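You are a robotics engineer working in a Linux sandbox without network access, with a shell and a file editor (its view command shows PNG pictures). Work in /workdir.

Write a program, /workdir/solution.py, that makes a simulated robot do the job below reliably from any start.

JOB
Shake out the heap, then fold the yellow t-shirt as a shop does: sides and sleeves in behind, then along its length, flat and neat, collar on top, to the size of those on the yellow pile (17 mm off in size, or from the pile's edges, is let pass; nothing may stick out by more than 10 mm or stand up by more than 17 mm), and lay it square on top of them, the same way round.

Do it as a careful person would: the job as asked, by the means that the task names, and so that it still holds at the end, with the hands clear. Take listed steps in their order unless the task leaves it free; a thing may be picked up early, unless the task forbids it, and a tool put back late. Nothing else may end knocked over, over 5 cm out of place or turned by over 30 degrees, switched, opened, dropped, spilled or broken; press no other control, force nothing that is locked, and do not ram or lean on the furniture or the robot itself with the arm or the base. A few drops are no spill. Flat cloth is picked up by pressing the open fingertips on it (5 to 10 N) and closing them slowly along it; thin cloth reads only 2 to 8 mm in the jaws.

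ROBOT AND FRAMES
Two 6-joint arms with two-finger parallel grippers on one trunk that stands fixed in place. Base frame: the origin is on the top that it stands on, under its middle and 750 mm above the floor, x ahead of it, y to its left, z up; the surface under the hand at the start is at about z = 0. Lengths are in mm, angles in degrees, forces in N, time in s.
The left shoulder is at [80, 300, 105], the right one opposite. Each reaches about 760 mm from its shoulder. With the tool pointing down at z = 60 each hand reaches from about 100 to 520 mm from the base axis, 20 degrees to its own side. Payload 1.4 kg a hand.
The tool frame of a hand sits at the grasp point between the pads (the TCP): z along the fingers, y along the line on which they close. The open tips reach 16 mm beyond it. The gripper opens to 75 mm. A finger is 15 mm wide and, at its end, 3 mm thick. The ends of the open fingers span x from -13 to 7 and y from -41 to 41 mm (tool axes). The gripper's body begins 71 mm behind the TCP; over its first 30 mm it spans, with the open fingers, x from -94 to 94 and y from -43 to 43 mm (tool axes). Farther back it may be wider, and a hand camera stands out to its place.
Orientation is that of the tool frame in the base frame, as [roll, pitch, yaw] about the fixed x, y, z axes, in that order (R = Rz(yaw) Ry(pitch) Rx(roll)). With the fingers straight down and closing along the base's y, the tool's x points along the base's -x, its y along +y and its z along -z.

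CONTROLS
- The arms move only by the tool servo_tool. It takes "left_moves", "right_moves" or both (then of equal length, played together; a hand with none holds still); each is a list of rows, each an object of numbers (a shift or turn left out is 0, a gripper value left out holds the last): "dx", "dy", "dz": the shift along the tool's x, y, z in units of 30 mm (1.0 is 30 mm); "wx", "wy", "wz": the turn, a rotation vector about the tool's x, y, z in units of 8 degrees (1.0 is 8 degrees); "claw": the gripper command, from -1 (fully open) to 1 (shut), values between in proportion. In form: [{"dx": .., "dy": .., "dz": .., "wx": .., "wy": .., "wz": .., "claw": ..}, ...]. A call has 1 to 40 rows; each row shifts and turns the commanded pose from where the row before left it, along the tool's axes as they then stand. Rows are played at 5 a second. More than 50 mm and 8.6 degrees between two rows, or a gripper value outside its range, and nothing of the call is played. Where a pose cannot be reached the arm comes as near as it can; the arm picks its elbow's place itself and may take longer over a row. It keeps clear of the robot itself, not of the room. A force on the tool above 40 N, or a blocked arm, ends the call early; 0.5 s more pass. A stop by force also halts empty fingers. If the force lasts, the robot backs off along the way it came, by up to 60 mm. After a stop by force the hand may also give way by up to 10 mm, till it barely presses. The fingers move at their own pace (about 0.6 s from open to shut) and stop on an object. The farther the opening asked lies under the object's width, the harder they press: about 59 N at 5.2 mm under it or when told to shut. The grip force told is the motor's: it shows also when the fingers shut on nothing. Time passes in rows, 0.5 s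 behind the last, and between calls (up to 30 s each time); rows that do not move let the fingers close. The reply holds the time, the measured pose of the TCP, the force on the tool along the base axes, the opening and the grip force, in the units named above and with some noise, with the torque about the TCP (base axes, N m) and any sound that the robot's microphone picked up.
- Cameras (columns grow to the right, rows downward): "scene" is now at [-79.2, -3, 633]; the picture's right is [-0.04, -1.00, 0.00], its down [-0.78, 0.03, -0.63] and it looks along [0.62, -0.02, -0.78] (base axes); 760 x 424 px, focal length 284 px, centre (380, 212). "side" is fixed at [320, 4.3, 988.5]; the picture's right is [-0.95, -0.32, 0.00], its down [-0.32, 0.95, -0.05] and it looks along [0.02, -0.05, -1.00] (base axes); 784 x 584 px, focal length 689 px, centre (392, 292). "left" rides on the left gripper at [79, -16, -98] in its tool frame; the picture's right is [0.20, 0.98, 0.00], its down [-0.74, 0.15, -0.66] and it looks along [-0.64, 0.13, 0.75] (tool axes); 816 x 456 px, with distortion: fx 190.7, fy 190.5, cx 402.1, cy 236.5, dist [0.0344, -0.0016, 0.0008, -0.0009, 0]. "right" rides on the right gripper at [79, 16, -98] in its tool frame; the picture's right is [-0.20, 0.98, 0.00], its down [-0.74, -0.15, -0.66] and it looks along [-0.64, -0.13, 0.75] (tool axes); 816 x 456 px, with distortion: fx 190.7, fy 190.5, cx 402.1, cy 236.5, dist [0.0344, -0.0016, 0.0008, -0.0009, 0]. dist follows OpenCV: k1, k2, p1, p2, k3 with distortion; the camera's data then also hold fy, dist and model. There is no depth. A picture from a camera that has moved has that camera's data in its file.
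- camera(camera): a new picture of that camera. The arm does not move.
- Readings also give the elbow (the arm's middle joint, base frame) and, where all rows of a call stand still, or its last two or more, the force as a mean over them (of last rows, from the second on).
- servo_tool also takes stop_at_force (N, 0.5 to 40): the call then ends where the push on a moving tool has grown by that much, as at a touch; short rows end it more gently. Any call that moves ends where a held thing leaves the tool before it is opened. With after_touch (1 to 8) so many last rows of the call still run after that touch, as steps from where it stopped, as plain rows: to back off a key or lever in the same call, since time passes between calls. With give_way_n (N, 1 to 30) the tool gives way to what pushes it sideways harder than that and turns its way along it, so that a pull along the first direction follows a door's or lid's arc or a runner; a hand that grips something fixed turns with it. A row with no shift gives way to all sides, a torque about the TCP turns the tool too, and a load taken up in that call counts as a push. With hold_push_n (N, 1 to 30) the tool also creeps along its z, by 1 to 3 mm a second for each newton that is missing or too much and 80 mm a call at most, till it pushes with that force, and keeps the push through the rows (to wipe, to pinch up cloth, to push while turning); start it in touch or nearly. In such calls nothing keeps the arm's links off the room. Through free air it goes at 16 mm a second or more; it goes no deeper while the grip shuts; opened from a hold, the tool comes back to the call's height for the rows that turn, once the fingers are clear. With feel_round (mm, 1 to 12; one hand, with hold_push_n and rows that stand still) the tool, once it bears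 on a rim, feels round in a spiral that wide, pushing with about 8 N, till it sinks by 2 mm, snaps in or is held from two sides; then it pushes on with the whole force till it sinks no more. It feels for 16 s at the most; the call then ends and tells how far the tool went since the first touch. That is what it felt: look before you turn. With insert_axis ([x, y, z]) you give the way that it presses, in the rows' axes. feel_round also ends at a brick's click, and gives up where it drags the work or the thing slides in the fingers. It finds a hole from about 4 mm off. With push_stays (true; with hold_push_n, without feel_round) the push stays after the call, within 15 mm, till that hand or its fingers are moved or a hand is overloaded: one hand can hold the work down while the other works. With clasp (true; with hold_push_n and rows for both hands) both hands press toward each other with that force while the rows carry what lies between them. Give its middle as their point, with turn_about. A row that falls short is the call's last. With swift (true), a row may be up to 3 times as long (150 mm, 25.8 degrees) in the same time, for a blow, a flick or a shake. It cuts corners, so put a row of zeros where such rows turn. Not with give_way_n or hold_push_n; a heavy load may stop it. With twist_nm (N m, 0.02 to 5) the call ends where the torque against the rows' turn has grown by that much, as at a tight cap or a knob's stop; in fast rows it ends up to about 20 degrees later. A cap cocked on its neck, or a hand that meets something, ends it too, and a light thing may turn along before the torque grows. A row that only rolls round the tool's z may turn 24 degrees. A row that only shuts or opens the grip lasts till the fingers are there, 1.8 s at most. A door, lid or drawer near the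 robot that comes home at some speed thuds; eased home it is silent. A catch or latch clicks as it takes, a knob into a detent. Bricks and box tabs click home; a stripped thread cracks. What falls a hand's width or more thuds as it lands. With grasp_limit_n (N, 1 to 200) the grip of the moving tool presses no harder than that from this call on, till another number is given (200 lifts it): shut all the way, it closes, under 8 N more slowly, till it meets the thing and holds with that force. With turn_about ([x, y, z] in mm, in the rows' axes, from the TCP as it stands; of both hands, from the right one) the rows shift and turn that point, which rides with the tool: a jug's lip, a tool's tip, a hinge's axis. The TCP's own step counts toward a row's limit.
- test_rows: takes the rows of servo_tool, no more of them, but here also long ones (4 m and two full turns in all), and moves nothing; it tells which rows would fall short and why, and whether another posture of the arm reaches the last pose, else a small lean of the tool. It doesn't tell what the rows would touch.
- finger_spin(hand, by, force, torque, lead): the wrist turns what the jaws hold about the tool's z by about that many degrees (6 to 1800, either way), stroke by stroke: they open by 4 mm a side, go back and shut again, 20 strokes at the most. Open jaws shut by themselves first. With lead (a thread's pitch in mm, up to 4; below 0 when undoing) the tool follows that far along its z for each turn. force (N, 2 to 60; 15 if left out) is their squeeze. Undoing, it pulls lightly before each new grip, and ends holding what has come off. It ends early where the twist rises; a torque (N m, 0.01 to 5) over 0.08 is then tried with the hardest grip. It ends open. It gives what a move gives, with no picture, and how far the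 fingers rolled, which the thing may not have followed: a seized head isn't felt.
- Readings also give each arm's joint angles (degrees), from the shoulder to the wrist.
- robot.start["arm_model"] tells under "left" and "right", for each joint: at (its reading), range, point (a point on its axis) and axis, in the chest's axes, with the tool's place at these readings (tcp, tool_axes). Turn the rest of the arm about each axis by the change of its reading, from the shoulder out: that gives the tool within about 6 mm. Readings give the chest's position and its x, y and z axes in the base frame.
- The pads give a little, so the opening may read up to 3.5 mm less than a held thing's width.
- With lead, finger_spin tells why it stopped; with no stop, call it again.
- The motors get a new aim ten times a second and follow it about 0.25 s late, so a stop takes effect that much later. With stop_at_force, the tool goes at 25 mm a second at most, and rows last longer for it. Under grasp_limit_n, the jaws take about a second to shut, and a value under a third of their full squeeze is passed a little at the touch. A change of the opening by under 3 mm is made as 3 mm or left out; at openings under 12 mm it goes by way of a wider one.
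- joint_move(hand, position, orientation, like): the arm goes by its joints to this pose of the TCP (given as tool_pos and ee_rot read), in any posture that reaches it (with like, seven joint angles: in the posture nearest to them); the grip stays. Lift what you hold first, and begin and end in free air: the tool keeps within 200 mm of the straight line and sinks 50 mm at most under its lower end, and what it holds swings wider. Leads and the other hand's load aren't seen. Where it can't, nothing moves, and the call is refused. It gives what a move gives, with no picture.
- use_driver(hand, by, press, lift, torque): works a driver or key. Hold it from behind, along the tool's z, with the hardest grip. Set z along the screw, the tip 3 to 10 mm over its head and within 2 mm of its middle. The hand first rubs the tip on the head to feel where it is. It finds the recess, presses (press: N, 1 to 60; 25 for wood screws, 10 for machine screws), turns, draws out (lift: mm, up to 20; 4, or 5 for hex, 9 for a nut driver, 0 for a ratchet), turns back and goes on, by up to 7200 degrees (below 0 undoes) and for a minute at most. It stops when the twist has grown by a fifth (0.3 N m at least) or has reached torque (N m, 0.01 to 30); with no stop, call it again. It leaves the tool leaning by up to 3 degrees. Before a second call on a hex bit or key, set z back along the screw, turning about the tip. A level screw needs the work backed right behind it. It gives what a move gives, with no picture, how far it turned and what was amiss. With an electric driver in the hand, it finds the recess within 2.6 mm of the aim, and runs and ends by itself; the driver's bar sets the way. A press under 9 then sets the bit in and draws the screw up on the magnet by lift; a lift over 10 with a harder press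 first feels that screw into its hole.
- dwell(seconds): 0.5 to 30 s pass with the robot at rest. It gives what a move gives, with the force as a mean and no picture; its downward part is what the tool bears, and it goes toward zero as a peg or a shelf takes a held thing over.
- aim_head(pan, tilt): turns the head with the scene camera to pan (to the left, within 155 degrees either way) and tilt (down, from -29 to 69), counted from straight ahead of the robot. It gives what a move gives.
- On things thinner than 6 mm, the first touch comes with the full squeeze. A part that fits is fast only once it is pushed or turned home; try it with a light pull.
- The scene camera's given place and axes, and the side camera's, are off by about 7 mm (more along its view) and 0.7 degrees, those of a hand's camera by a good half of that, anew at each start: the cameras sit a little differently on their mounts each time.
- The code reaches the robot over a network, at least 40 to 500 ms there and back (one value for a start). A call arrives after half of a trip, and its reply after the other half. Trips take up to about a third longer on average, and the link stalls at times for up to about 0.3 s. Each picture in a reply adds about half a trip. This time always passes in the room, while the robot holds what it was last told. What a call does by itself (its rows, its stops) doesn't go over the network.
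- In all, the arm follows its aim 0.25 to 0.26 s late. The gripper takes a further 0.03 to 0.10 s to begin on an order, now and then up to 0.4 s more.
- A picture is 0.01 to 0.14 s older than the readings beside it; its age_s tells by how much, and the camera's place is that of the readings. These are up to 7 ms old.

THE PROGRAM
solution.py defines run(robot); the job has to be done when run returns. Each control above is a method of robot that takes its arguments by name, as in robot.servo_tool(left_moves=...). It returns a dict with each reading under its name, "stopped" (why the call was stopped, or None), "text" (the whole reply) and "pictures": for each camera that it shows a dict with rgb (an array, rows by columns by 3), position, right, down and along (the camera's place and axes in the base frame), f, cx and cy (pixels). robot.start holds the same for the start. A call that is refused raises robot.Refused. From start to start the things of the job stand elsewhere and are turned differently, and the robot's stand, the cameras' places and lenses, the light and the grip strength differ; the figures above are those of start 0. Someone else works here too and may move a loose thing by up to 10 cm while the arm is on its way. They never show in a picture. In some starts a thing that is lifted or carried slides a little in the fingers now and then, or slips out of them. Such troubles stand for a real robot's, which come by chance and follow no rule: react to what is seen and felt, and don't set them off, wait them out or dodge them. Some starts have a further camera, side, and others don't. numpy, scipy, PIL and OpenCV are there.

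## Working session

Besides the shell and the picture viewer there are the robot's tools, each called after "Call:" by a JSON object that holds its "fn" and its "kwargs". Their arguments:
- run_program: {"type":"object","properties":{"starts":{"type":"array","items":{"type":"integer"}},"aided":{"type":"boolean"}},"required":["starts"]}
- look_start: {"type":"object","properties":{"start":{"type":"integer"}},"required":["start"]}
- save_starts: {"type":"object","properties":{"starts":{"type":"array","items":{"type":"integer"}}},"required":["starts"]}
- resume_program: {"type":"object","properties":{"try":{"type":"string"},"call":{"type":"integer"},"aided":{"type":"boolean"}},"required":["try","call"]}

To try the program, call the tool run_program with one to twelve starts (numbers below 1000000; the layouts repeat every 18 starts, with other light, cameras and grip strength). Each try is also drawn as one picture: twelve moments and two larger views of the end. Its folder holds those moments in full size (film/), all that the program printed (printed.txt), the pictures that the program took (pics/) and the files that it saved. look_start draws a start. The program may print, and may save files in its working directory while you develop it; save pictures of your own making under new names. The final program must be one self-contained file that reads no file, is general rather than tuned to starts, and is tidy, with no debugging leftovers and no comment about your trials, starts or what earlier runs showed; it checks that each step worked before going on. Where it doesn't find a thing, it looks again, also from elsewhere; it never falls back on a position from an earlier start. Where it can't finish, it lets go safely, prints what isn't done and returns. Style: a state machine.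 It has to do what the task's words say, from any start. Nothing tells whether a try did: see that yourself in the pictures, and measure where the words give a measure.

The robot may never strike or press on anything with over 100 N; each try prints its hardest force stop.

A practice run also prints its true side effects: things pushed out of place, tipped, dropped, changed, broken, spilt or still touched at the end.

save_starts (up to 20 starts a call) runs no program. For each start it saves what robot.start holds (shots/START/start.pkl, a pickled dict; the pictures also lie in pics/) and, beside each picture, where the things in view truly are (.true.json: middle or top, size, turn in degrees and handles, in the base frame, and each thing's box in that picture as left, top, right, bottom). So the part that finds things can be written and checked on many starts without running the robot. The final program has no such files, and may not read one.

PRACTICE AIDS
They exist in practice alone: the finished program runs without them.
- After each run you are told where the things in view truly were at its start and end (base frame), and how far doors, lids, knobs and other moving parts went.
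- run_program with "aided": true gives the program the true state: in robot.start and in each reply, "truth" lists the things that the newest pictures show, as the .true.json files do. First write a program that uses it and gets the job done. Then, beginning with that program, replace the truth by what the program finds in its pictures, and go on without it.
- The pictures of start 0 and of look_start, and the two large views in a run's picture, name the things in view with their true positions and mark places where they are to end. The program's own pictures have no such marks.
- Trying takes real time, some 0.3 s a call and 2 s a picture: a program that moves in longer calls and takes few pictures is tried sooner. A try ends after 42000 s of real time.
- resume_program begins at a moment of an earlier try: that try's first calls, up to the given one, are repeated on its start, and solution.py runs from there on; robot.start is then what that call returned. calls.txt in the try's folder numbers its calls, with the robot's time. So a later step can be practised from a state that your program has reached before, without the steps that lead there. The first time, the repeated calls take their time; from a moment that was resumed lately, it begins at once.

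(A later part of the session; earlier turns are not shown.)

Call:
{"fn": "run_program", "kwargs": {"starts": [0,2,3,5,7,10,11,12,14,15,16,17], "aided": true}}

```text
start 0: the program crashed; ended at 10 s after 9 calls; force stops 0; side effects: none; picture: runs/023_start0/film.png
truly, at the start (base frame, mm): yellow t-shirt middle [381.0, 74.0, 33.0], its own corners (two of the hem, then the upper outer ends) [[393.0, 96.0, 1.0], [394.0, 44.0, 2.0], [430.0, -3.0, 1.0], [323.0, 112.0, 1.0]], the middle of its top edge [388.0, 49.0, 69.0], 18% lying open; folded yellow t-shirt middle [365.0, -352.0, 35.0], turned 111.0 degrees; folded yellow t-shirt middle [362.0, -348.0, 14.0], turned 109.0 degrees; stock tray middle [364.0, -349.0, 11.0], turned 110.0 degrees
truly, at the end (base frame, mm): yellow t-shirt middle [381.0, 74.0, 33.0], its own corners (two of the hem, then the upper outer ends) [[393.0, 96.0, 1.0], [394.0, 44.0, 2.0], [430.0, -3.0, 1.0], [323.0, 112.0, 1.0]], the middle of its top edge [388.0, 49.0, 69.0], 18% lying open; folded yellow t-shirt middle [365.0, -352.0, 35.0], turned 111.0 degrees; folded yellow t-shirt middle [362.0, -348.0, 14.0], turned 109.0 degrees; stock tray middle [364.0, -349.0, 11.0], turned 110.0 degrees
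Traceback (most recent call last):
  File "solution.py", line 10, in run
    v,F=j.find_pile(); truth('home'); home=j.pile; j.pile_size=np.array([222,180.])
        ~~~~~~~~~~~^^
  File "/workdir/src/d_skills.py", line 159, in find_pile
    if guess is not None and view.covers(raised(guess.box(150, 125), RIM_TOP)).all():
                             ~~~~~~~~~~~^^^^^^^^^^^^^^^^^^^^^^^^^^^^^^^^^^^^^^
  File "/workdir/src/c_vision.py", line 83, in covers
    return self.shows(np.ones_like(self.light), points)
           ~~~~~~~~~~^^^^^^^^^^^^^^^^^^^^^^^^^^^^^^^^^^
  File "/workdir/src/c_vision.py", line 80, in shows
    return self.sample(mask, points) > 0.5
           ~~~~~~~~~~~^^^^^^^^^^^^^^
  File "/workdir/src/c_vision.py", line 77, in sample
    return cv2.remap(image.astype(np.float32), self.pixels(points), None, cv2.INTER_LINEAR)
           ~~~~~~~~~^^^^^^^^^^^^^^^^^^^^^^^^^^^^^^^^^^^^^^^^^^^^^^^^^^^^^^^^^^^^^^^^^^^^^^^
cv2.error: OpenCV(4.12.0) /io/opencv/modules/imgproc/src/imgwarp.cpp:1821: error: (-215:Assertion failed) ((map1.type() == CV_32FC2 || map1.type() == CV_16SC2) && map2.empty()) || (map1.type() == CV_32FC1 && map2.type() == CV_32FC1) in function 'remap'

start 2: the program crashed; ended at 12 s after 9 calls; force stops 0; side effects: none; picture: runs/023_start2/film.png
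truly, at the start (base frame, mm): yellow t-shirt middle [352.0, 95.0, 33.0], its own corners (two of the hem, then the upper outer ends) [[365.0, 117.0, 1.0], [364.0, 65.0, 2.0], [399.0, 17.0, 1.0], [296.0, 136.0, 1.0]], the middle of its top edge [359.0, 70.0, 69.0], 18% lying open; folded yellow t-shirt middle [308.0, -399.0, 35.0], turned 72.0 degrees; folded yellow t-shirt middle [310.0, -394.0, 14.0], turned 70.0 degrees; stock tray middle [309.0, -396.0, 11.0], turned 71.0 degrees
truly, at the end (base frame, mm): yellow t-shirt middle [352.0, 95.0, 33.0], its own corners (two of the hem, then the upper outer ends) [[365.0, 117.0, 1.0], [364.0, 65.0, 2.0], [399.0, 17.0, 1.0], [296.0, 136.0, 1.0]], the middle of its top edge [359.0, 70.0, 69.0], 18% lying open; folded yellow t-shirt middle [308.0, -399.0, 35.0], turned 72.0 degrees; folded yellow t-shirt middle [310.0, -394.0, 14.0], turned 70.0 degrees; stock tray middle [309.0, -396.0, 11.0], turned 71.0 degrees
Traceback (most recent call last):
  File "solution.py", line 10, in run
    v,F=j.find_pile(); truth('home'); home=j.pile; j.pile_size=np.array([222,180.])
        ~~~~~~~~~~~^^
  File "/workdir/src/d_skills.py", line 159, in find_pile
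    if guess is not None and view.covers(raised(guess.box(150, 125), RIM_TOP)).all():
                             ~~~~~~~~~~~^^^^^^^^^^^^^^^^^^^^^^^^^^^^^^^^^^^^^^
  File "/workdir/src/c_vision.py", line 83, in covers
    return self.shows(np.ones_like(self.light), points)
           ~~~~~~~~~~^^^^^^^^^^^^^^^^^^^^^^^^^^^^^^^^^^
  File "/workdir/src/c_vision.py", line 80, in shows
    return self.sample(mask, points) > 0.5
           ~~~~~~~~~~~^^^^^^^^^^^^^^
  File "/workdir/src/c_vision.py", line 77, in sample
    return cv2.remap(image.astype(np.float32), self.pixels(points), None, cv2.INTER_LINEAR)
           ~~~~~~~~~^^^^^^^^^^^^^^^^^^^^^^^^^^^^^^^^^^^^^^^^^^^^^^^^^^^^^^^^^^^^^^^^^^^^^^^
cv2.error: OpenCV(4.12.0) /io/opencv/modules/imgproc/src/imgwarp.cpp:1821: error: (-215:Assertion failed) ((map1.type() == CV_32FC2 || map1.type() == CV_16SC2) && map2.empty()) || (map1.type() == CV_32FC1 && map2.type() == CV_32FC1) in function 'remap'

start 3: the program crashed; ended at 9 s after 9 calls; force stops 0; side effects: none; picture: runs/023_start3/film.png
truly, at the start (base frame, mm): yellow t-shirt middle [360.0, 333.0, 33.0], its own corners (two of the hem, then the upper outer ends) [[378.0, 351.0, 1.0], [363.0, 301.0, 2.0], [384.0, 245.0, 1.0], [317.0, 387.0, 1.0]], the middle of its top edge [359.0, 307.0, 69.0], 18% lying open; folded yellow t-shirt middle [322.0, 1.0, 35.0], turned 86.0 degrees; folded yellow t-shirt middle [322.0, 10.0, 14.0], turned 84.0 degrees; stock tray middle [323.0, 4.0, 11.0], turned 85.0 degrees
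truly, at the end (base frame, mm): yellow t-shirt middle [360.0, 333.0, 33.0], its own corners (two of the hem, then the upper outer ends) [[378.0, 351.0, 1.0], [363.0, 301.0, 2.0], [384.0, 245.0, 1.0], [317.0, 387.0, 1.0]], the middle of its top edge [359.0, 307.0, 69.0], 18% lying open; folded yellow t-shirt middle [322.0, 1.0, 35.0], turned 86.0 degrees; folded yellow t-shirt middle [322.0, 10.0, 14.0], turned 84.0 degrees; stock tray middle [323.0, 4.0, 11.0], turned 85.0 degrees
Traceback (most recent call last):
  File "solution.py", line 10, in run
    v,F=j.find_pile(); truth('home'); home=j.pile; j.pile_size=np.array([222,180.])
        ~~~~~~~~~~~^^
  File "/workdir/src/d_skills.py", line 159, in find_pile
    if guess is not None and view.covers(raised(guess.box(150, 125), RIM_TOP)).all():
                             ~~~~~~~~~~~^^^^^^^^^^^^^^^^^^^^^^^^^^^^^^^^^^^^^^
  File "/workdir/src/c_vision.py", line 83, in covers
    return self.shows(np.ones_like(self.light), points)
           ~~~~~~~~~~^^^^^^^^^^^^^^^^^^^^^^^^^^^^^^^^^^
  File "/workdir/src/c_vision.py", line 80, in shows
    return self.sample(mask, points) > 0.5
           ~~~~~~~~~~~^^^^^^^^^^^^^^
  File "/workdir/src/c_vision.py", line 77, in sample
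    return cv2.remap(image.astype(np.float32), self.pixels(points), None, cv2.INTER_LINEAR)
           ~~~~~~~~~^^^^^^^^^^^^^^^^^^^^^^^^^^^^^^^^^^^^^^^^^^^^^^^^^^^^^^^^^^^^^^^^^^^^^^^
cv2.error: OpenCV(4.12.0) /io/opencv/modules/imgproc/src/imgwarp.cpp:1821: error: (-215:Assertion failed) ((map1.type() == CV_32FC2 || map1.type() == CV_16SC2) && map2.empty()) || (map1.type() == CV_32FC1 && map2.type() == CV_32FC1) in function 'remap'

start 5: the program crashed; ended at 9 s after 9 calls; force stops 0; side effects: none; picture: runs/023_start5/film.png
truly, at the start (base frame, mm): yellow t-shirt middle [311.0, 181.0, 33.0], its own corners (two of the hem, then the upper outer ends) [[332.0, 194.0, 1.0], [306.0, 149.0, 2.0], [314.0, 90.0, 1.0], [281.0, 243.0, 1.0]], the middle of its top edge [304.0, 155.0, 69.0], 18% lying open; folded yellow t-shirt middle [294.0, -223.0, 35.0], turned 99.0 degrees; folded yellow t-shirt middle [290.0, -223.0, 14.0], turned 98.0 degrees; stock tray middle [293.0, -220.0, 11.0], turned 99.0 degrees
truly, at the end (base frame, mm): yellow t-shirt middle [311.0, 181.0, 33.0], its own corners (two of the hem, then the upper outer ends) [[332.0, 194.0, 1.0], [306.0, 149.0, 2.0], [314.0, 90.0, 1.0], [281.0, 243.0, 1.0]], the middle of its top edge [304.0, 155.0, 69.0], 18% lying open; folded yellow t-shirt middle [294.0, -223.0, 35.0], turned 99.0 degrees; folded yellow t-shirt middle [290.0, -223.0, 14.0], turned 98.0 degrees; stock tray middle [293.0, -220.0, 11.0], turned 99.0 degrees
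Traceback (most recent call last):
  File "solution.py", line 10, in run
    v,F=j.find_pile(); truth('home'); home=j.pile; j.pile_size=np.array([222,180.])
        ~~~~~~~~~~~^^
  File "/workdir/src/d_skills.py", line 159, in find_pile
    if guess is not None and view.covers(raised(guess.box(150, 125), RIM_TOP)).all():
                             ~~~~~~~~~~~^^^^^^^^^^^^^^^^^^^^^^^^^^^^^^^^^^^^^^
  File "/workdir/src/c_vision.py", line 83, in covers
    return self.shows(np.ones_like(self.light), points)
           ~~~~~~~~~~^^^^^^^^^^^^^^^^^^^^^^^^^^^^^^^^^^
  File "/workdir/src/c_vision.py", line 80, in shows
    return self.sample(mask, points) > 0.5
           ~~~~~~~~~~~^^^^^^^^^^^^^^
  File "/workdir/src/c_vision.py", line 77, in sample
    return cv2.remap(image.astype(np.float32), self.pixels(points), None, cv2.INTER_LINEAR)
           ~~~~~~~~~^^^^^^^^^^^^^^^^^^^^^^^^^^^^^^^^^^^^^^^^^^^^^^^^^^^^^^^^^^^^^^^^^^^^^^^
cv2.error: OpenCV(4.12.0) /io/opencv/modules/imgproc/src/imgwarp.cpp:1821: error: (-215:Assertion failed) ((map1.type() == CV_32FC2 || map1.type() == CV_16SC2) && map2.empty()) || (map1.type() == CV_32FC1 && map2.type() == CV_32FC1) in function 'remap'

start 7: the program crashed; ended at 9 s after 9 calls; force stops 0; side effects: none; picture: runs/023_start7/film.png
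truly, at the start (base frame, mm): yellow t-shirt middle [318.0, -63.0, 33.0], its own corners (two of the hem, then the upper outer ends) [[333.0, -43.0, 1.0], [326.0, -94.0, 2.0], [356.0, -146.0, 1.0], [266.0, -17.0, 1.0]], the middle of its top edge [322.0, -90.0, 69.0], 18% lying open; folded yellow t-shirt middle [293.0, -483.0, 35.0], turned 95.0 degrees; folded yellow t-shirt middle [289.0, -481.0, 14.0], turned 94.0 degrees; stock tray middle [293.0, -480.0, 11.0], turned 94.0 degrees
truly, at the end (base frame, mm): yellow t-shirt middle [318.0, -63.0, 33.0], its own corners (two of the hem, then the upper outer ends) [[333.0, -43.0, 1.0], [326.0, -94.0, 2.0], [356.0, -146.0, 1.0], [266.0, -17.0, 1.0]], the middle of its top edge [322.0, -90.0, 69.0], 18% lying open; folded yellow t-shirt middle [293.0, -483.0, 35.0], turned 95.0 degrees; folded yellow t-shirt middle [289.0, -481.0, 14.0], turned 94.0 degrees; stock tray middle [293.0, -480.0, 11.0], turned 94.0 degrees
Traceback (most recent call last):
  File "solution.py", line 10, in run
    v,F=j.find_pile(); truth('home'); home=j.pile; j.pile_size=np.array([222,180.])
        ~~~~~~~~~~~^^
  File "/workdir/src/d_skills.py", line 159, in find_pile
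    if guess is not None and view.covers(raised(guess.box(150, 125), RIM_TOP)).all():
                             ~~~~~~~~~~~^^^^^^^^^^^^^^^^^^^^^^^^^^^^^^^^^^^^^^
  File "/workdir/src/c_vision.py", line 83, in covers
    return self.shows(np.ones_like(self.light), points)
           ~~~~~~~~~~^^^^^^^^^^^^^^^^^^^^^^^^^^^^^^^^^^
  File "/workdir/src/c_vision.py", line 80, in shows
    return self.sample(mask, points) > 0.5
           ~~~~~~~~~~~^^^^^^^^^^^^^^
  File "/workdir/src/c_vision.py", line 77, in sample
    return cv2.remap(image.astype(np.float32), self.pixels(points), None, cv2.INTER_LINEAR)
           ~~~~~~~~~^^^^^^^^^^^^^^^^^^^^^^^^^^^^^^^^^^^^^^^^^^^^^^^^^^^^^^^^^^^^^^^^^^^^^^^
cv2.error: OpenCV(4.12.0) /io/opencv/modules/imgproc/src/imgwarp.cpp:1821: error: (-215:Assertion failed) ((map1.type() == CV_32FC2 || map1.type() == CV_16SC2) && map2.empty()) || (map1.type() == CV_32FC1 && map2.type() == CV_32FC1) in function 'remap'

start 10: the program crashed; ended at 12 s after 9 calls; force stops 0; side effects: none; picture: runs/023_start10/film.png
truly, at the start (base frame, mm): yellow t-shirt middle [346.0, 422.0, 33.0], its own corners (two of the hem, then the upper outer ends) [[352.0, 446.0, 1.0], [364.0, 396.0, 2.0], [410.0, 357.0, 1.0], [282.0, 447.0, 1.0]], the middle of its top edge [358.0, 399.0, 69.0], 18% lying open; folded yellow t-shirt middle [351.0, -31.0, 35.0], turned 71.0 degrees; folded yellow t-shirt middle [353.0, -27.0, 14.0], turned 69.0 degrees; stock tray middle [352.0, -28.0, 11.0], turned 70.0 degrees
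truly, at the end (base frame, mm): yellow t-shirt middle [346.0, 422.0, 33.0], its own corners (two of the hem, then the upper outer ends) [[352.0, 446.0, 1.0], [364.0, 396.0, 2.0], [410.0, 357.0, 1.0], [282.0, 447.0, 1.0]], the middle of its top edge [358.0, 399.0, 69.0], 18% lying open; folded yellow t-shirt middle [351.0, -31.0, 35.0], turned 71.0 degrees; folded yellow t-shirt middle [353.0, -27.0, 14.0], turned 69.0 degrees; stock tray middle [352.0, -28.0, 11.0], turned 70.0 degrees
Traceback (most recent call last):
  File "solution.py", line 10, in run
    v,F=j.find_pile(); truth('home'); home=j.pile; j.pile_size=np.array([222,180.])
        ~~~~~~~~~~~^^
  File "/workdir/src/d_skills.py", line 159, in find_pile
    if guess is not None and view.covers(raised(guess.box(150, 125), RIM_TOP)).all():
                             ~~~~~~~~~~~^^^^^^^^^^^^^^^^^^^^^^^^^^^^^^^^^^^^^^
  File "/workdir/src/c_vision.py", line 83, in covers
    return self.shows(np.ones_like(self.light), points)
           ~~~~~~~~~~^^^^^^^^^^^^^^^^^^^^^^^^^^^^^^^^^^
  File "/workdir/src/c_vision.py", line 80, in shows
    return self.sample(mask, points) > 0.5
           ~~~~~~~~~~~^^^^^^^^^^^^^^
  File "/workdir/src/c_vision.py", line 77, in sample
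    return cv2.remap(image.astype(np.float32), self.pixels(points), None, cv2.INTER_LINEAR)
           ~~~~~~~~~^^^^^^^^^^^^^^^^^^^^^^^^^^^^^^^^^^^^^^^^^^^^^^^^^^^^^^^^^^^^^^^^^^^^^^^
cv2.error: OpenCV(4.12.0) /io/opencv/modules/imgproc/src/imgwarp.cpp:1821: error: (-215:Assertion failed) ((map1.type() == CV_32FC2 || map1.type() == CV_16SC2) && map2.empty()) || (map1.type() == CV_32FC1 && map2.type() == CV_32FC1) in function 'remap'

start 11: the program ran to its end; ended at 20 s after 18 calls; force stops 0; side effects: none; picture: runs/023_start11/film.png
truly, at the start (base frame, mm): yellow t-shirt middle [364.0, 56.0, 33.0], its own corners (two of the hem, then the upper outer ends) [[382.0, 74.0, 1.0], [367.0, 24.0, 2.0], [389.0, -32.0, 1.0], [320.0, 110.0, 1.0]], the middle of its top edge [364.0, 30.0, 69.0], 18% lying open; folded yellow t-shirt middle [317.0, -203.0, 35.0], turned 65.0 degrees; folded yellow t-shirt middle [320.0, -203.0, 14.0], turned 64.0 degrees; stock tray middle [318.0, -201.0, 11.0], turned 65.0 degrees
truly, at the end (base frame, mm): yellow t-shirt middle [364.0, 56.0, 33.0], its own corners (two of the hem, then the upper outer ends) [[382.0, 74.0, 1.0], [367.0, 24.0, 2.0], [389.0, -32.0, 1.0], [320.0, 110.0, 1.0]], the middle of its top edge [364.0, 30.0, 69.0], 18% lying open; folded yellow t-shirt middle [317.0, -203.0, 35.0], turned 65.0 degrees; folded yellow t-shirt middle [320.0, -203.0, 14.0], turned 64.0 degrees; stock tray middle [318.0, -201.0, 11.0], turned 65.0 degrees

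start 12: the program crashed; ended at 9 s after 9 calls; force stops 0; side effects: none; picture: runs/023_start12/film.png
truly, at the start (base frame, mm): yellow t-shirt middle [409.0, 231.0, 33.0], its own corners (two of the hem, then the upper outer ends) [[415.0, 255.0, 1.0], [429.0, 205.0, 2.0], [477.0, 169.0, 1.0], [344.0, 253.0, 1.0]], the middle of its top edge [423.0, 208.0, 69.0], 18% lying open; folded yellow t-shirt middle [370.0, -207.0, 35.0], turned 85.0 degrees; folded yellow t-shirt middle [369.0, -198.0, 14.0], turned 84.0 degrees; stock tray middle [370.0, -204.0, 11.0], turned 85.0 degrees
truly, at the end (base frame, mm): yellow t-shirt middle [409.0, 231.0, 33.0], its own corners (two of the hem, then the upper outer ends) [[415.0, 255.0, 1.0], [429.0, 205.0, 2.0], [477.0, 169.0, 1.0], [344.0, 253.0, 1.0]], the middle of its top edge [423.0, 208.0, 69.0], 18% lying open; folded yellow t-shirt middle [370.0, -207.0, 35.0], turned 85.0 degrees; folded yellow t-shirt middle [369.0, -198.0, 14.0], turned 84.0 degrees; stock tray middle [370.0, -204.0, 11.0], turned 85.0 degrees
Traceback (most recent call last):
  File "solution.py", line 10, in run
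    v,F=j.find_pile(); truth('home'); home=j.pile; j.pile_size=np.array([222,180.])
        ~~~~~~~~~~~^^
  File "/workdir/src/d_skills.py", line 159, in find_pile
    if guess is not None and view.covers(raised(guess.box(150, 125), RIM_TOP)).all():
                             ~~~~~~~~~~~^^^^^^^^^^^^^^^^^^^^^^^^^^^^^^^^^^^^^^
  File "/workdir/src/c_vision.py", line 83, in covers
    return self.shows(np.ones_like(self.light), points)
           ~~~~~~~~~~^^^^^^^^^^^^^^^^^^^^^^^^^^^^^^^^^^
  File "/workdir/src/c_vision.py", line 80, in shows
    return self.sample(mask, points) > 0.5
           ~~~~~~~~~~~^^^^^^^^^^^^^^
  File "/workdir/src/c_vision.py", line 77, in sample
    return cv2.remap(image.astype(np.float32), self.pixels(points), None, cv2.INTER_LINEAR)
           ~~~~~~~~~^^^^^^^^^^^^^^^^^^^^^^^^^^^^^^^^^^^^^^^^^^^^^^^^^^^^^^^^^^^^^^^^^^^^^^^
cv2.error: OpenCV(4.12.0) /io/opencv/modules/imgproc/src/imgwarp.cpp:1821: error: (-215:Assertion failed) ((map1.type() == CV_32FC2 || map1.type() == CV_16SC2) && map2.empty()) || (map1.type() == CV_32FC1 && map2.type() == CV_32FC1) in function 'remap'

start 14: the program crashed; ended at 10 s after 9 calls; force stops 0; side effects: none; picture: runs/023_start14/film.png
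truly, at the start (base frame, mm): yellow t-shirt middle [216.0, 92.0, 33.0], its own corners (two of the hem, then the upper outer ends) [[210.0, 117.0, 1.0], [246.0, 79.0, 2.0], [305.0, 69.0, 1.0], [148.0, 82.0, 1.0]], the middle of its top edge [239.0, 78.0, 69.0], 18% lying open; folded yellow t-shirt middle [516.0, -195.0, 35.0], turned 126.0 degrees; folded yellow t-shirt middle [508.0, -186.0, 14.0], turned 125.0 degrees; stock tray middle [514.0, -193.0, 11.0], turned 126.0 degrees
truly, at the end (base frame, mm): yellow t-shirt middle [216.0, 92.0, 33.0], its own corners (two of the hem, then the upper outer ends) [[210.0, 117.0, 1.0], [246.0, 79.0, 2.0], [305.0, 69.0, 1.0], [148.0, 82.0, 1.0]], the middle of its top edge [239.0, 78.0, 69.0], 18% lying open
Traceback (most recent call last):
  File "solution.py", line 10, in run
    v,F=j.find_pile(); truth('home'); home=j.pile; j.pile_size=np.array([222,180.])
        ~~~~~~~~~~~^^
  File "/workdir/src/d_skills.py", line 159, in find_pile
    if guess is not None and view.covers(raised(guess.box(150, 125), RIM_TOP)).all():
                             ~~~~~~~~~~~^^^^^^^^^^^^^^^^^^^^^^^^^^^^^^^^^^^^^^
  File "/workdir/src/c_vision.py", line 83, in covers
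    return self.shows(np.ones_like(self.light), points)
           ~~~~~~~~~~^^^^^^^^^^^^^^^^^^^^^^^^^^^^^^^^^^
  File "/workdir/src/c_vision.py", line 80, in shows
    return self.sample(mask, points) > 0.5
           ~~~~~~~~~~~^^^^^^^^^^^^^^
  File "/workdir/src/c_vision.py", line 77, in sample
    return cv2.remap(image.astype(np.float32), self.pixels(points), None, cv2.INTER_LINEAR)
           ~~~~~~~~~^^^^^^^^^^^^^^^^^^^^^^^^^^^^^^^^^^^^^^^^^^^^^^^^^^^^^^^^^^^^^^^^^^^^^^^
cv2.error: OpenCV(4.12.0) /io/opencv/modules/imgproc/src/imgwarp.cpp:1821: error: (-215:Assertion failed) ((map1.type() == CV_32FC2 || map1.type() == CV_16SC2) && map2.empty()) || (map1.type() == CV_32FC1 && map2.type() == CV_32FC1) in function 'remap'

start 15: the program crashed; ended at 8 s after 9 calls; force stops 0; side effects: none; picture: runs/023_start15/film.png
truly, at the start (base frame, mm): yellow t-shirt middle [335.0, 71.0, 33.0], its own corners (two of the hem, then the upper outer ends) [[356.0, 85.0, 1.0], [331.0, 39.0, 2.0], [340.0, -20.0, 1.0], [303.0, 132.0, 1.0]], the middle of its top edge [328.0, 45.0, 69.0], 18% lying open; folded yellow t-shirt middle [286.0, -261.0, 35.0], turned 74.0 degrees; folded yellow t-shirt middle [287.0, -254.0, 14.0], turned 72.0 degrees; stock tray middle [286.0, -258.0, 11.0], turned 73.0 degrees
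truly, at the end (base frame, mm): yellow t-shirt middle [335.0, 71.0, 33.0], its own corners (two of the hem, then the upper outer ends) [[356.0, 85.0, 1.0], [331.0, 39.0, 2.0], [340.0, -20.0, 1.0], [303.0, 132.0, 1.0]], the middle of its top edge [328.0, 45.0, 69.0], 18% lying open; folded yellow t-shirt middle [286.0, -261.0, 35.0], turned 74.0 degrees; folded yellow t-shirt middle [287.0, -254.0, 14.0], turned 72.0 degrees; stock tray middle [286.0, -258.0, 11.0], turned 73.0 degrees
Traceback (most recent call last):
  File "solution.py", line 10, in run
    v,F=j.find_pile(); truth('home'); home=j.pile; j.pile_size=np.array([222,180.])
        ~~~~~~~~~~~^^
  File "/workdir/src/d_skills.py", line 159, in find_pile
    if guess is not None and view.covers(raised(guess.box(150, 125), RIM_TOP)).all():
                             ~~~~~~~~~~~^^^^^^^^^^^^^^^^^^^^^^^^^^^^^^^^^^^^^^
  File "/workdir/src/c_vision.py", line 83, in covers
    return self.shows(np.ones_like(self.light), points)
           ~~~~~~~~~~^^^^^^^^^^^^^^^^^^^^^^^^^^^^^^^^^^
  File "/workdir/src/c_vision.py", line 80, in shows
    return self.sample(mask, points) > 0.5
           ~~~~~~~~~~~^^^^^^^^^^^^^^
  File "/workdir/src/c_vision.py", line 77, in sample
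    return cv2.remap(image.astype(np.float32), self.pixels(points), None, cv2.INTER_LINEAR)
           ~~~~~~~~~^^^^^^^^^^^^^^^^^^^^^^^^^^^^^^^^^^^^^^^^^^^^^^^^^^^^^^^^^^^^^^^^^^^^^^^
cv2.error: OpenCV(4.12.0) /io/opencv/modules/imgproc/src/imgwarp.cpp:1821: error: (-215:Assertion failed) ((map1.type() == CV_32FC2 || map1.type() == CV_16SC2) && map2.empty()) || (map1.type() == CV_32FC1 && map2.type() == CV_32FC1) in function 'remap'

start 16: the program crashed; ended at 10 s after 9 calls; force stops 0; side effects: none; picture: runs/023_start16/film.png
truly, at the start (base frame, mm): yellow t-shirt middle [390.0, -102.0, 33.0], its own corners (two of the hem, then the upper outer ends) [[402.0, -80.0, 1.0], [402.0, -132.0, 2.0], [437.0, -180.0, 1.0], [334.0, -62.0, 1.0]], the middle of its top edge [397.0, -128.0, 69.0], 18% lying open; folded yellow t-shirt middle [321.0, -454.0, 35.0], turned 114.0 degrees; folded yellow t-shirt middle [318.0, -448.0, 14.0], turned 112.0 degrees; stock tray middle [320.0, -451.0, 11.0], turned 113.0 degrees
truly, at the end (base frame, mm): yellow t-shirt middle [390.0, -102.0, 33.0], its own corners (two of the hem, then the upper outer ends) [[402.0, -80.0, 1.0], [402.0, -132.0, 2.0], [437.0, -180.0, 1.0], [334.0, -62.0, 1.0]], the middle of its top edge [397.0, -128.0, 69.0], 18% lying open; folded yellow t-shirt middle [321.0, -454.0, 35.0], turned 114.0 degrees; folded yellow t-shirt middle [318.0, -448.0, 14.0], turned 112.0 degrees; stock tray middle [320.0, -451.0, 11.0], turned 113.0 degrees
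Traceback (most recent call last):
  File "solution.py", line 10, in run
    v,F=j.find_pile(); truth('home'); home=j.pile; j.pile_size=np.array([222,180.])
        ~~~~~~~~~~~^^
  File "/workdir/src/d_skills.py", line 159, in find_pile
    if guess is not None and view.covers(raised(guess.box(150, 125), RIM_TOP)).all():
                             ~~~~~~~~~~~^^^^^^^^^^^^^^^^^^^^^^^^^^^^^^^^^^^^^^
  File "/workdir/src/c_vision.py", line 83, in covers
    return self.shows(np.ones_like(self.light), points)
           ~~~~~~~~~~^^^^^^^^^^^^^^^^^^^^^^^^^^^^^^^^^^
  File "/workdir/src/c_vision.py", line 80, in shows
    return self.sample(mask, points) > 0.5
           ~~~~~~~~~~~^^^^^^^^^^^^^^
  File "/workdir/src/c_vision.py", line 77, in sample
    return cv2.remap(image.astype(np.float32), self.pixels(points), None, cv2.INTER_LINEAR)
           ~~~~~~~~~^^^^^^^^^^^^^^^^^^^^^^^^^^^^^^^^^^^^^^^^^^^^^^^^^^^^^^^^^^^^^^^^^^^^^^^
cv2.error: OpenCV(4.12.0) /io/opencv/modules/imgproc/src/imgwarp.cpp:1821: error: (-215:Assertion failed) ((map1.type() == CV_32FC2 || map1.type() == CV_16SC2) && map2.empty()) || (map1.type() == CV_32FC1 && map2.type() == CV_32FC1) in function 'remap'

start 17: the program crashed; ended at 10 s after 9 calls; force stops 0; side effects: none; picture: runs/023_start17/film.png
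truly, at the start (base frame, mm): yellow t-shirt middle [327.0, 85.0, 33.0], its own corners (two of the hem, then the upper outer ends) [[347.0, 100.0, 1.0], [326.0, 52.0, 2.0], [338.0, -6.0, 1.0], [292.0, 144.0, 1.0]], the middle of its top edge [323.0, 59.0, 69.0], 18% lying open; folded yellow t-shirt middle [299.0, -328.0, 35.0], turned 115.0 degrees; folded yellow t-shirt middle [296.0, -321.0, 14.0], turned 113.0 degrees; stock tray middle [298.0, -325.0, 11.0], turned 114.0 degrees
truly, at the end (base frame, mm): yellow t-shirt middle [327.0, 85.0, 33.0], its own corners (two of the hem, then the upper outer ends) [[347.0, 100.0, 1.0], [326.0, 52.0, 2.0], [338.0, -6.0, 1.0], [292.0, 144.0, 1.0]], the middle of its top edge [323.0, 59.0, 69.0], 18% lying open; folded yellow t-shirt middle [299.0, -328.0, 35.0], turned 115.0 degrees; folded yellow t-shirt middle [296.0, -321.0, 14.0], turned 113.0 degrees; stock tray middle [298.0, -325.0, 11.0], turned 114.0 degrees
Traceback (most recent call last):
  File "solution.py", line 10, in run
    v,F=j.find_pile(); truth('home'); home=j.pile; j.pile_size=np.array([222,180.])
        ~~~~~~~~~~~^^
  File "/workdir/src/d_skills.py", line 159, in find_pile
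    if guess is not None and view.covers(raised(guess.box(150, 125), RIM_TOP)).all():
                             ~~~~~~~~~~~^^^^^^^^^^^^^^^^^^^^^^^^^^^^^^^^^^^^^^
  File "/workdir/src/c_vision.py", line 83, in covers
    return self.shows(np.ones_like(self.light), points)
           ~~~~~~~~~~^^^^^^^^^^^^^^^^^^^^^^^^^^^^^^^^^^
  File "/workdir/src/c_vision.py", line 80, in shows
    return self.sample(mask, points) > 0.5
           ~~~~~~~~~~~^^^^^^^^^^^^^^
  File "/workdir/src/c_vision.py", line 77, in sample
    return cv2.remap(image.astype(np.float32), self.pixels(points), None, cv2.INTER_LINEAR)
           ~~~~~~~~~^^^^^^^^^^^^^^^^^^^^^^^^^^^^^^^^^^^^^^^^^^^^^^^^^^^^^^^^^^^^^^^^^^^^^^^
cv2.error: OpenCV(4.12.0) /io/opencv/modules/imgproc/src/imgwarp.cpp:1821: error: (-215:Assertion failed) ((map1.type() == CV_32FC2 || map1.type() == CV_16SC2) && map2.empty()) || (map1.type() == CV_32FC1 && map2.type() == CV_32FC1) in function 'remap'
```

```bash
cd /workdir && for d in runs/022_*; do echo $d; grep -h '^=\|>>' $d/log.txt | cut -c1-200; done; cat runs/022_start16/log.txt | cut -c1-170 | head -40
```

```text
runs/022_*grep: runs/022_*/log.txt: No such file or directory
cat: runs/022_start16/log.txt: No such file or directory
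```

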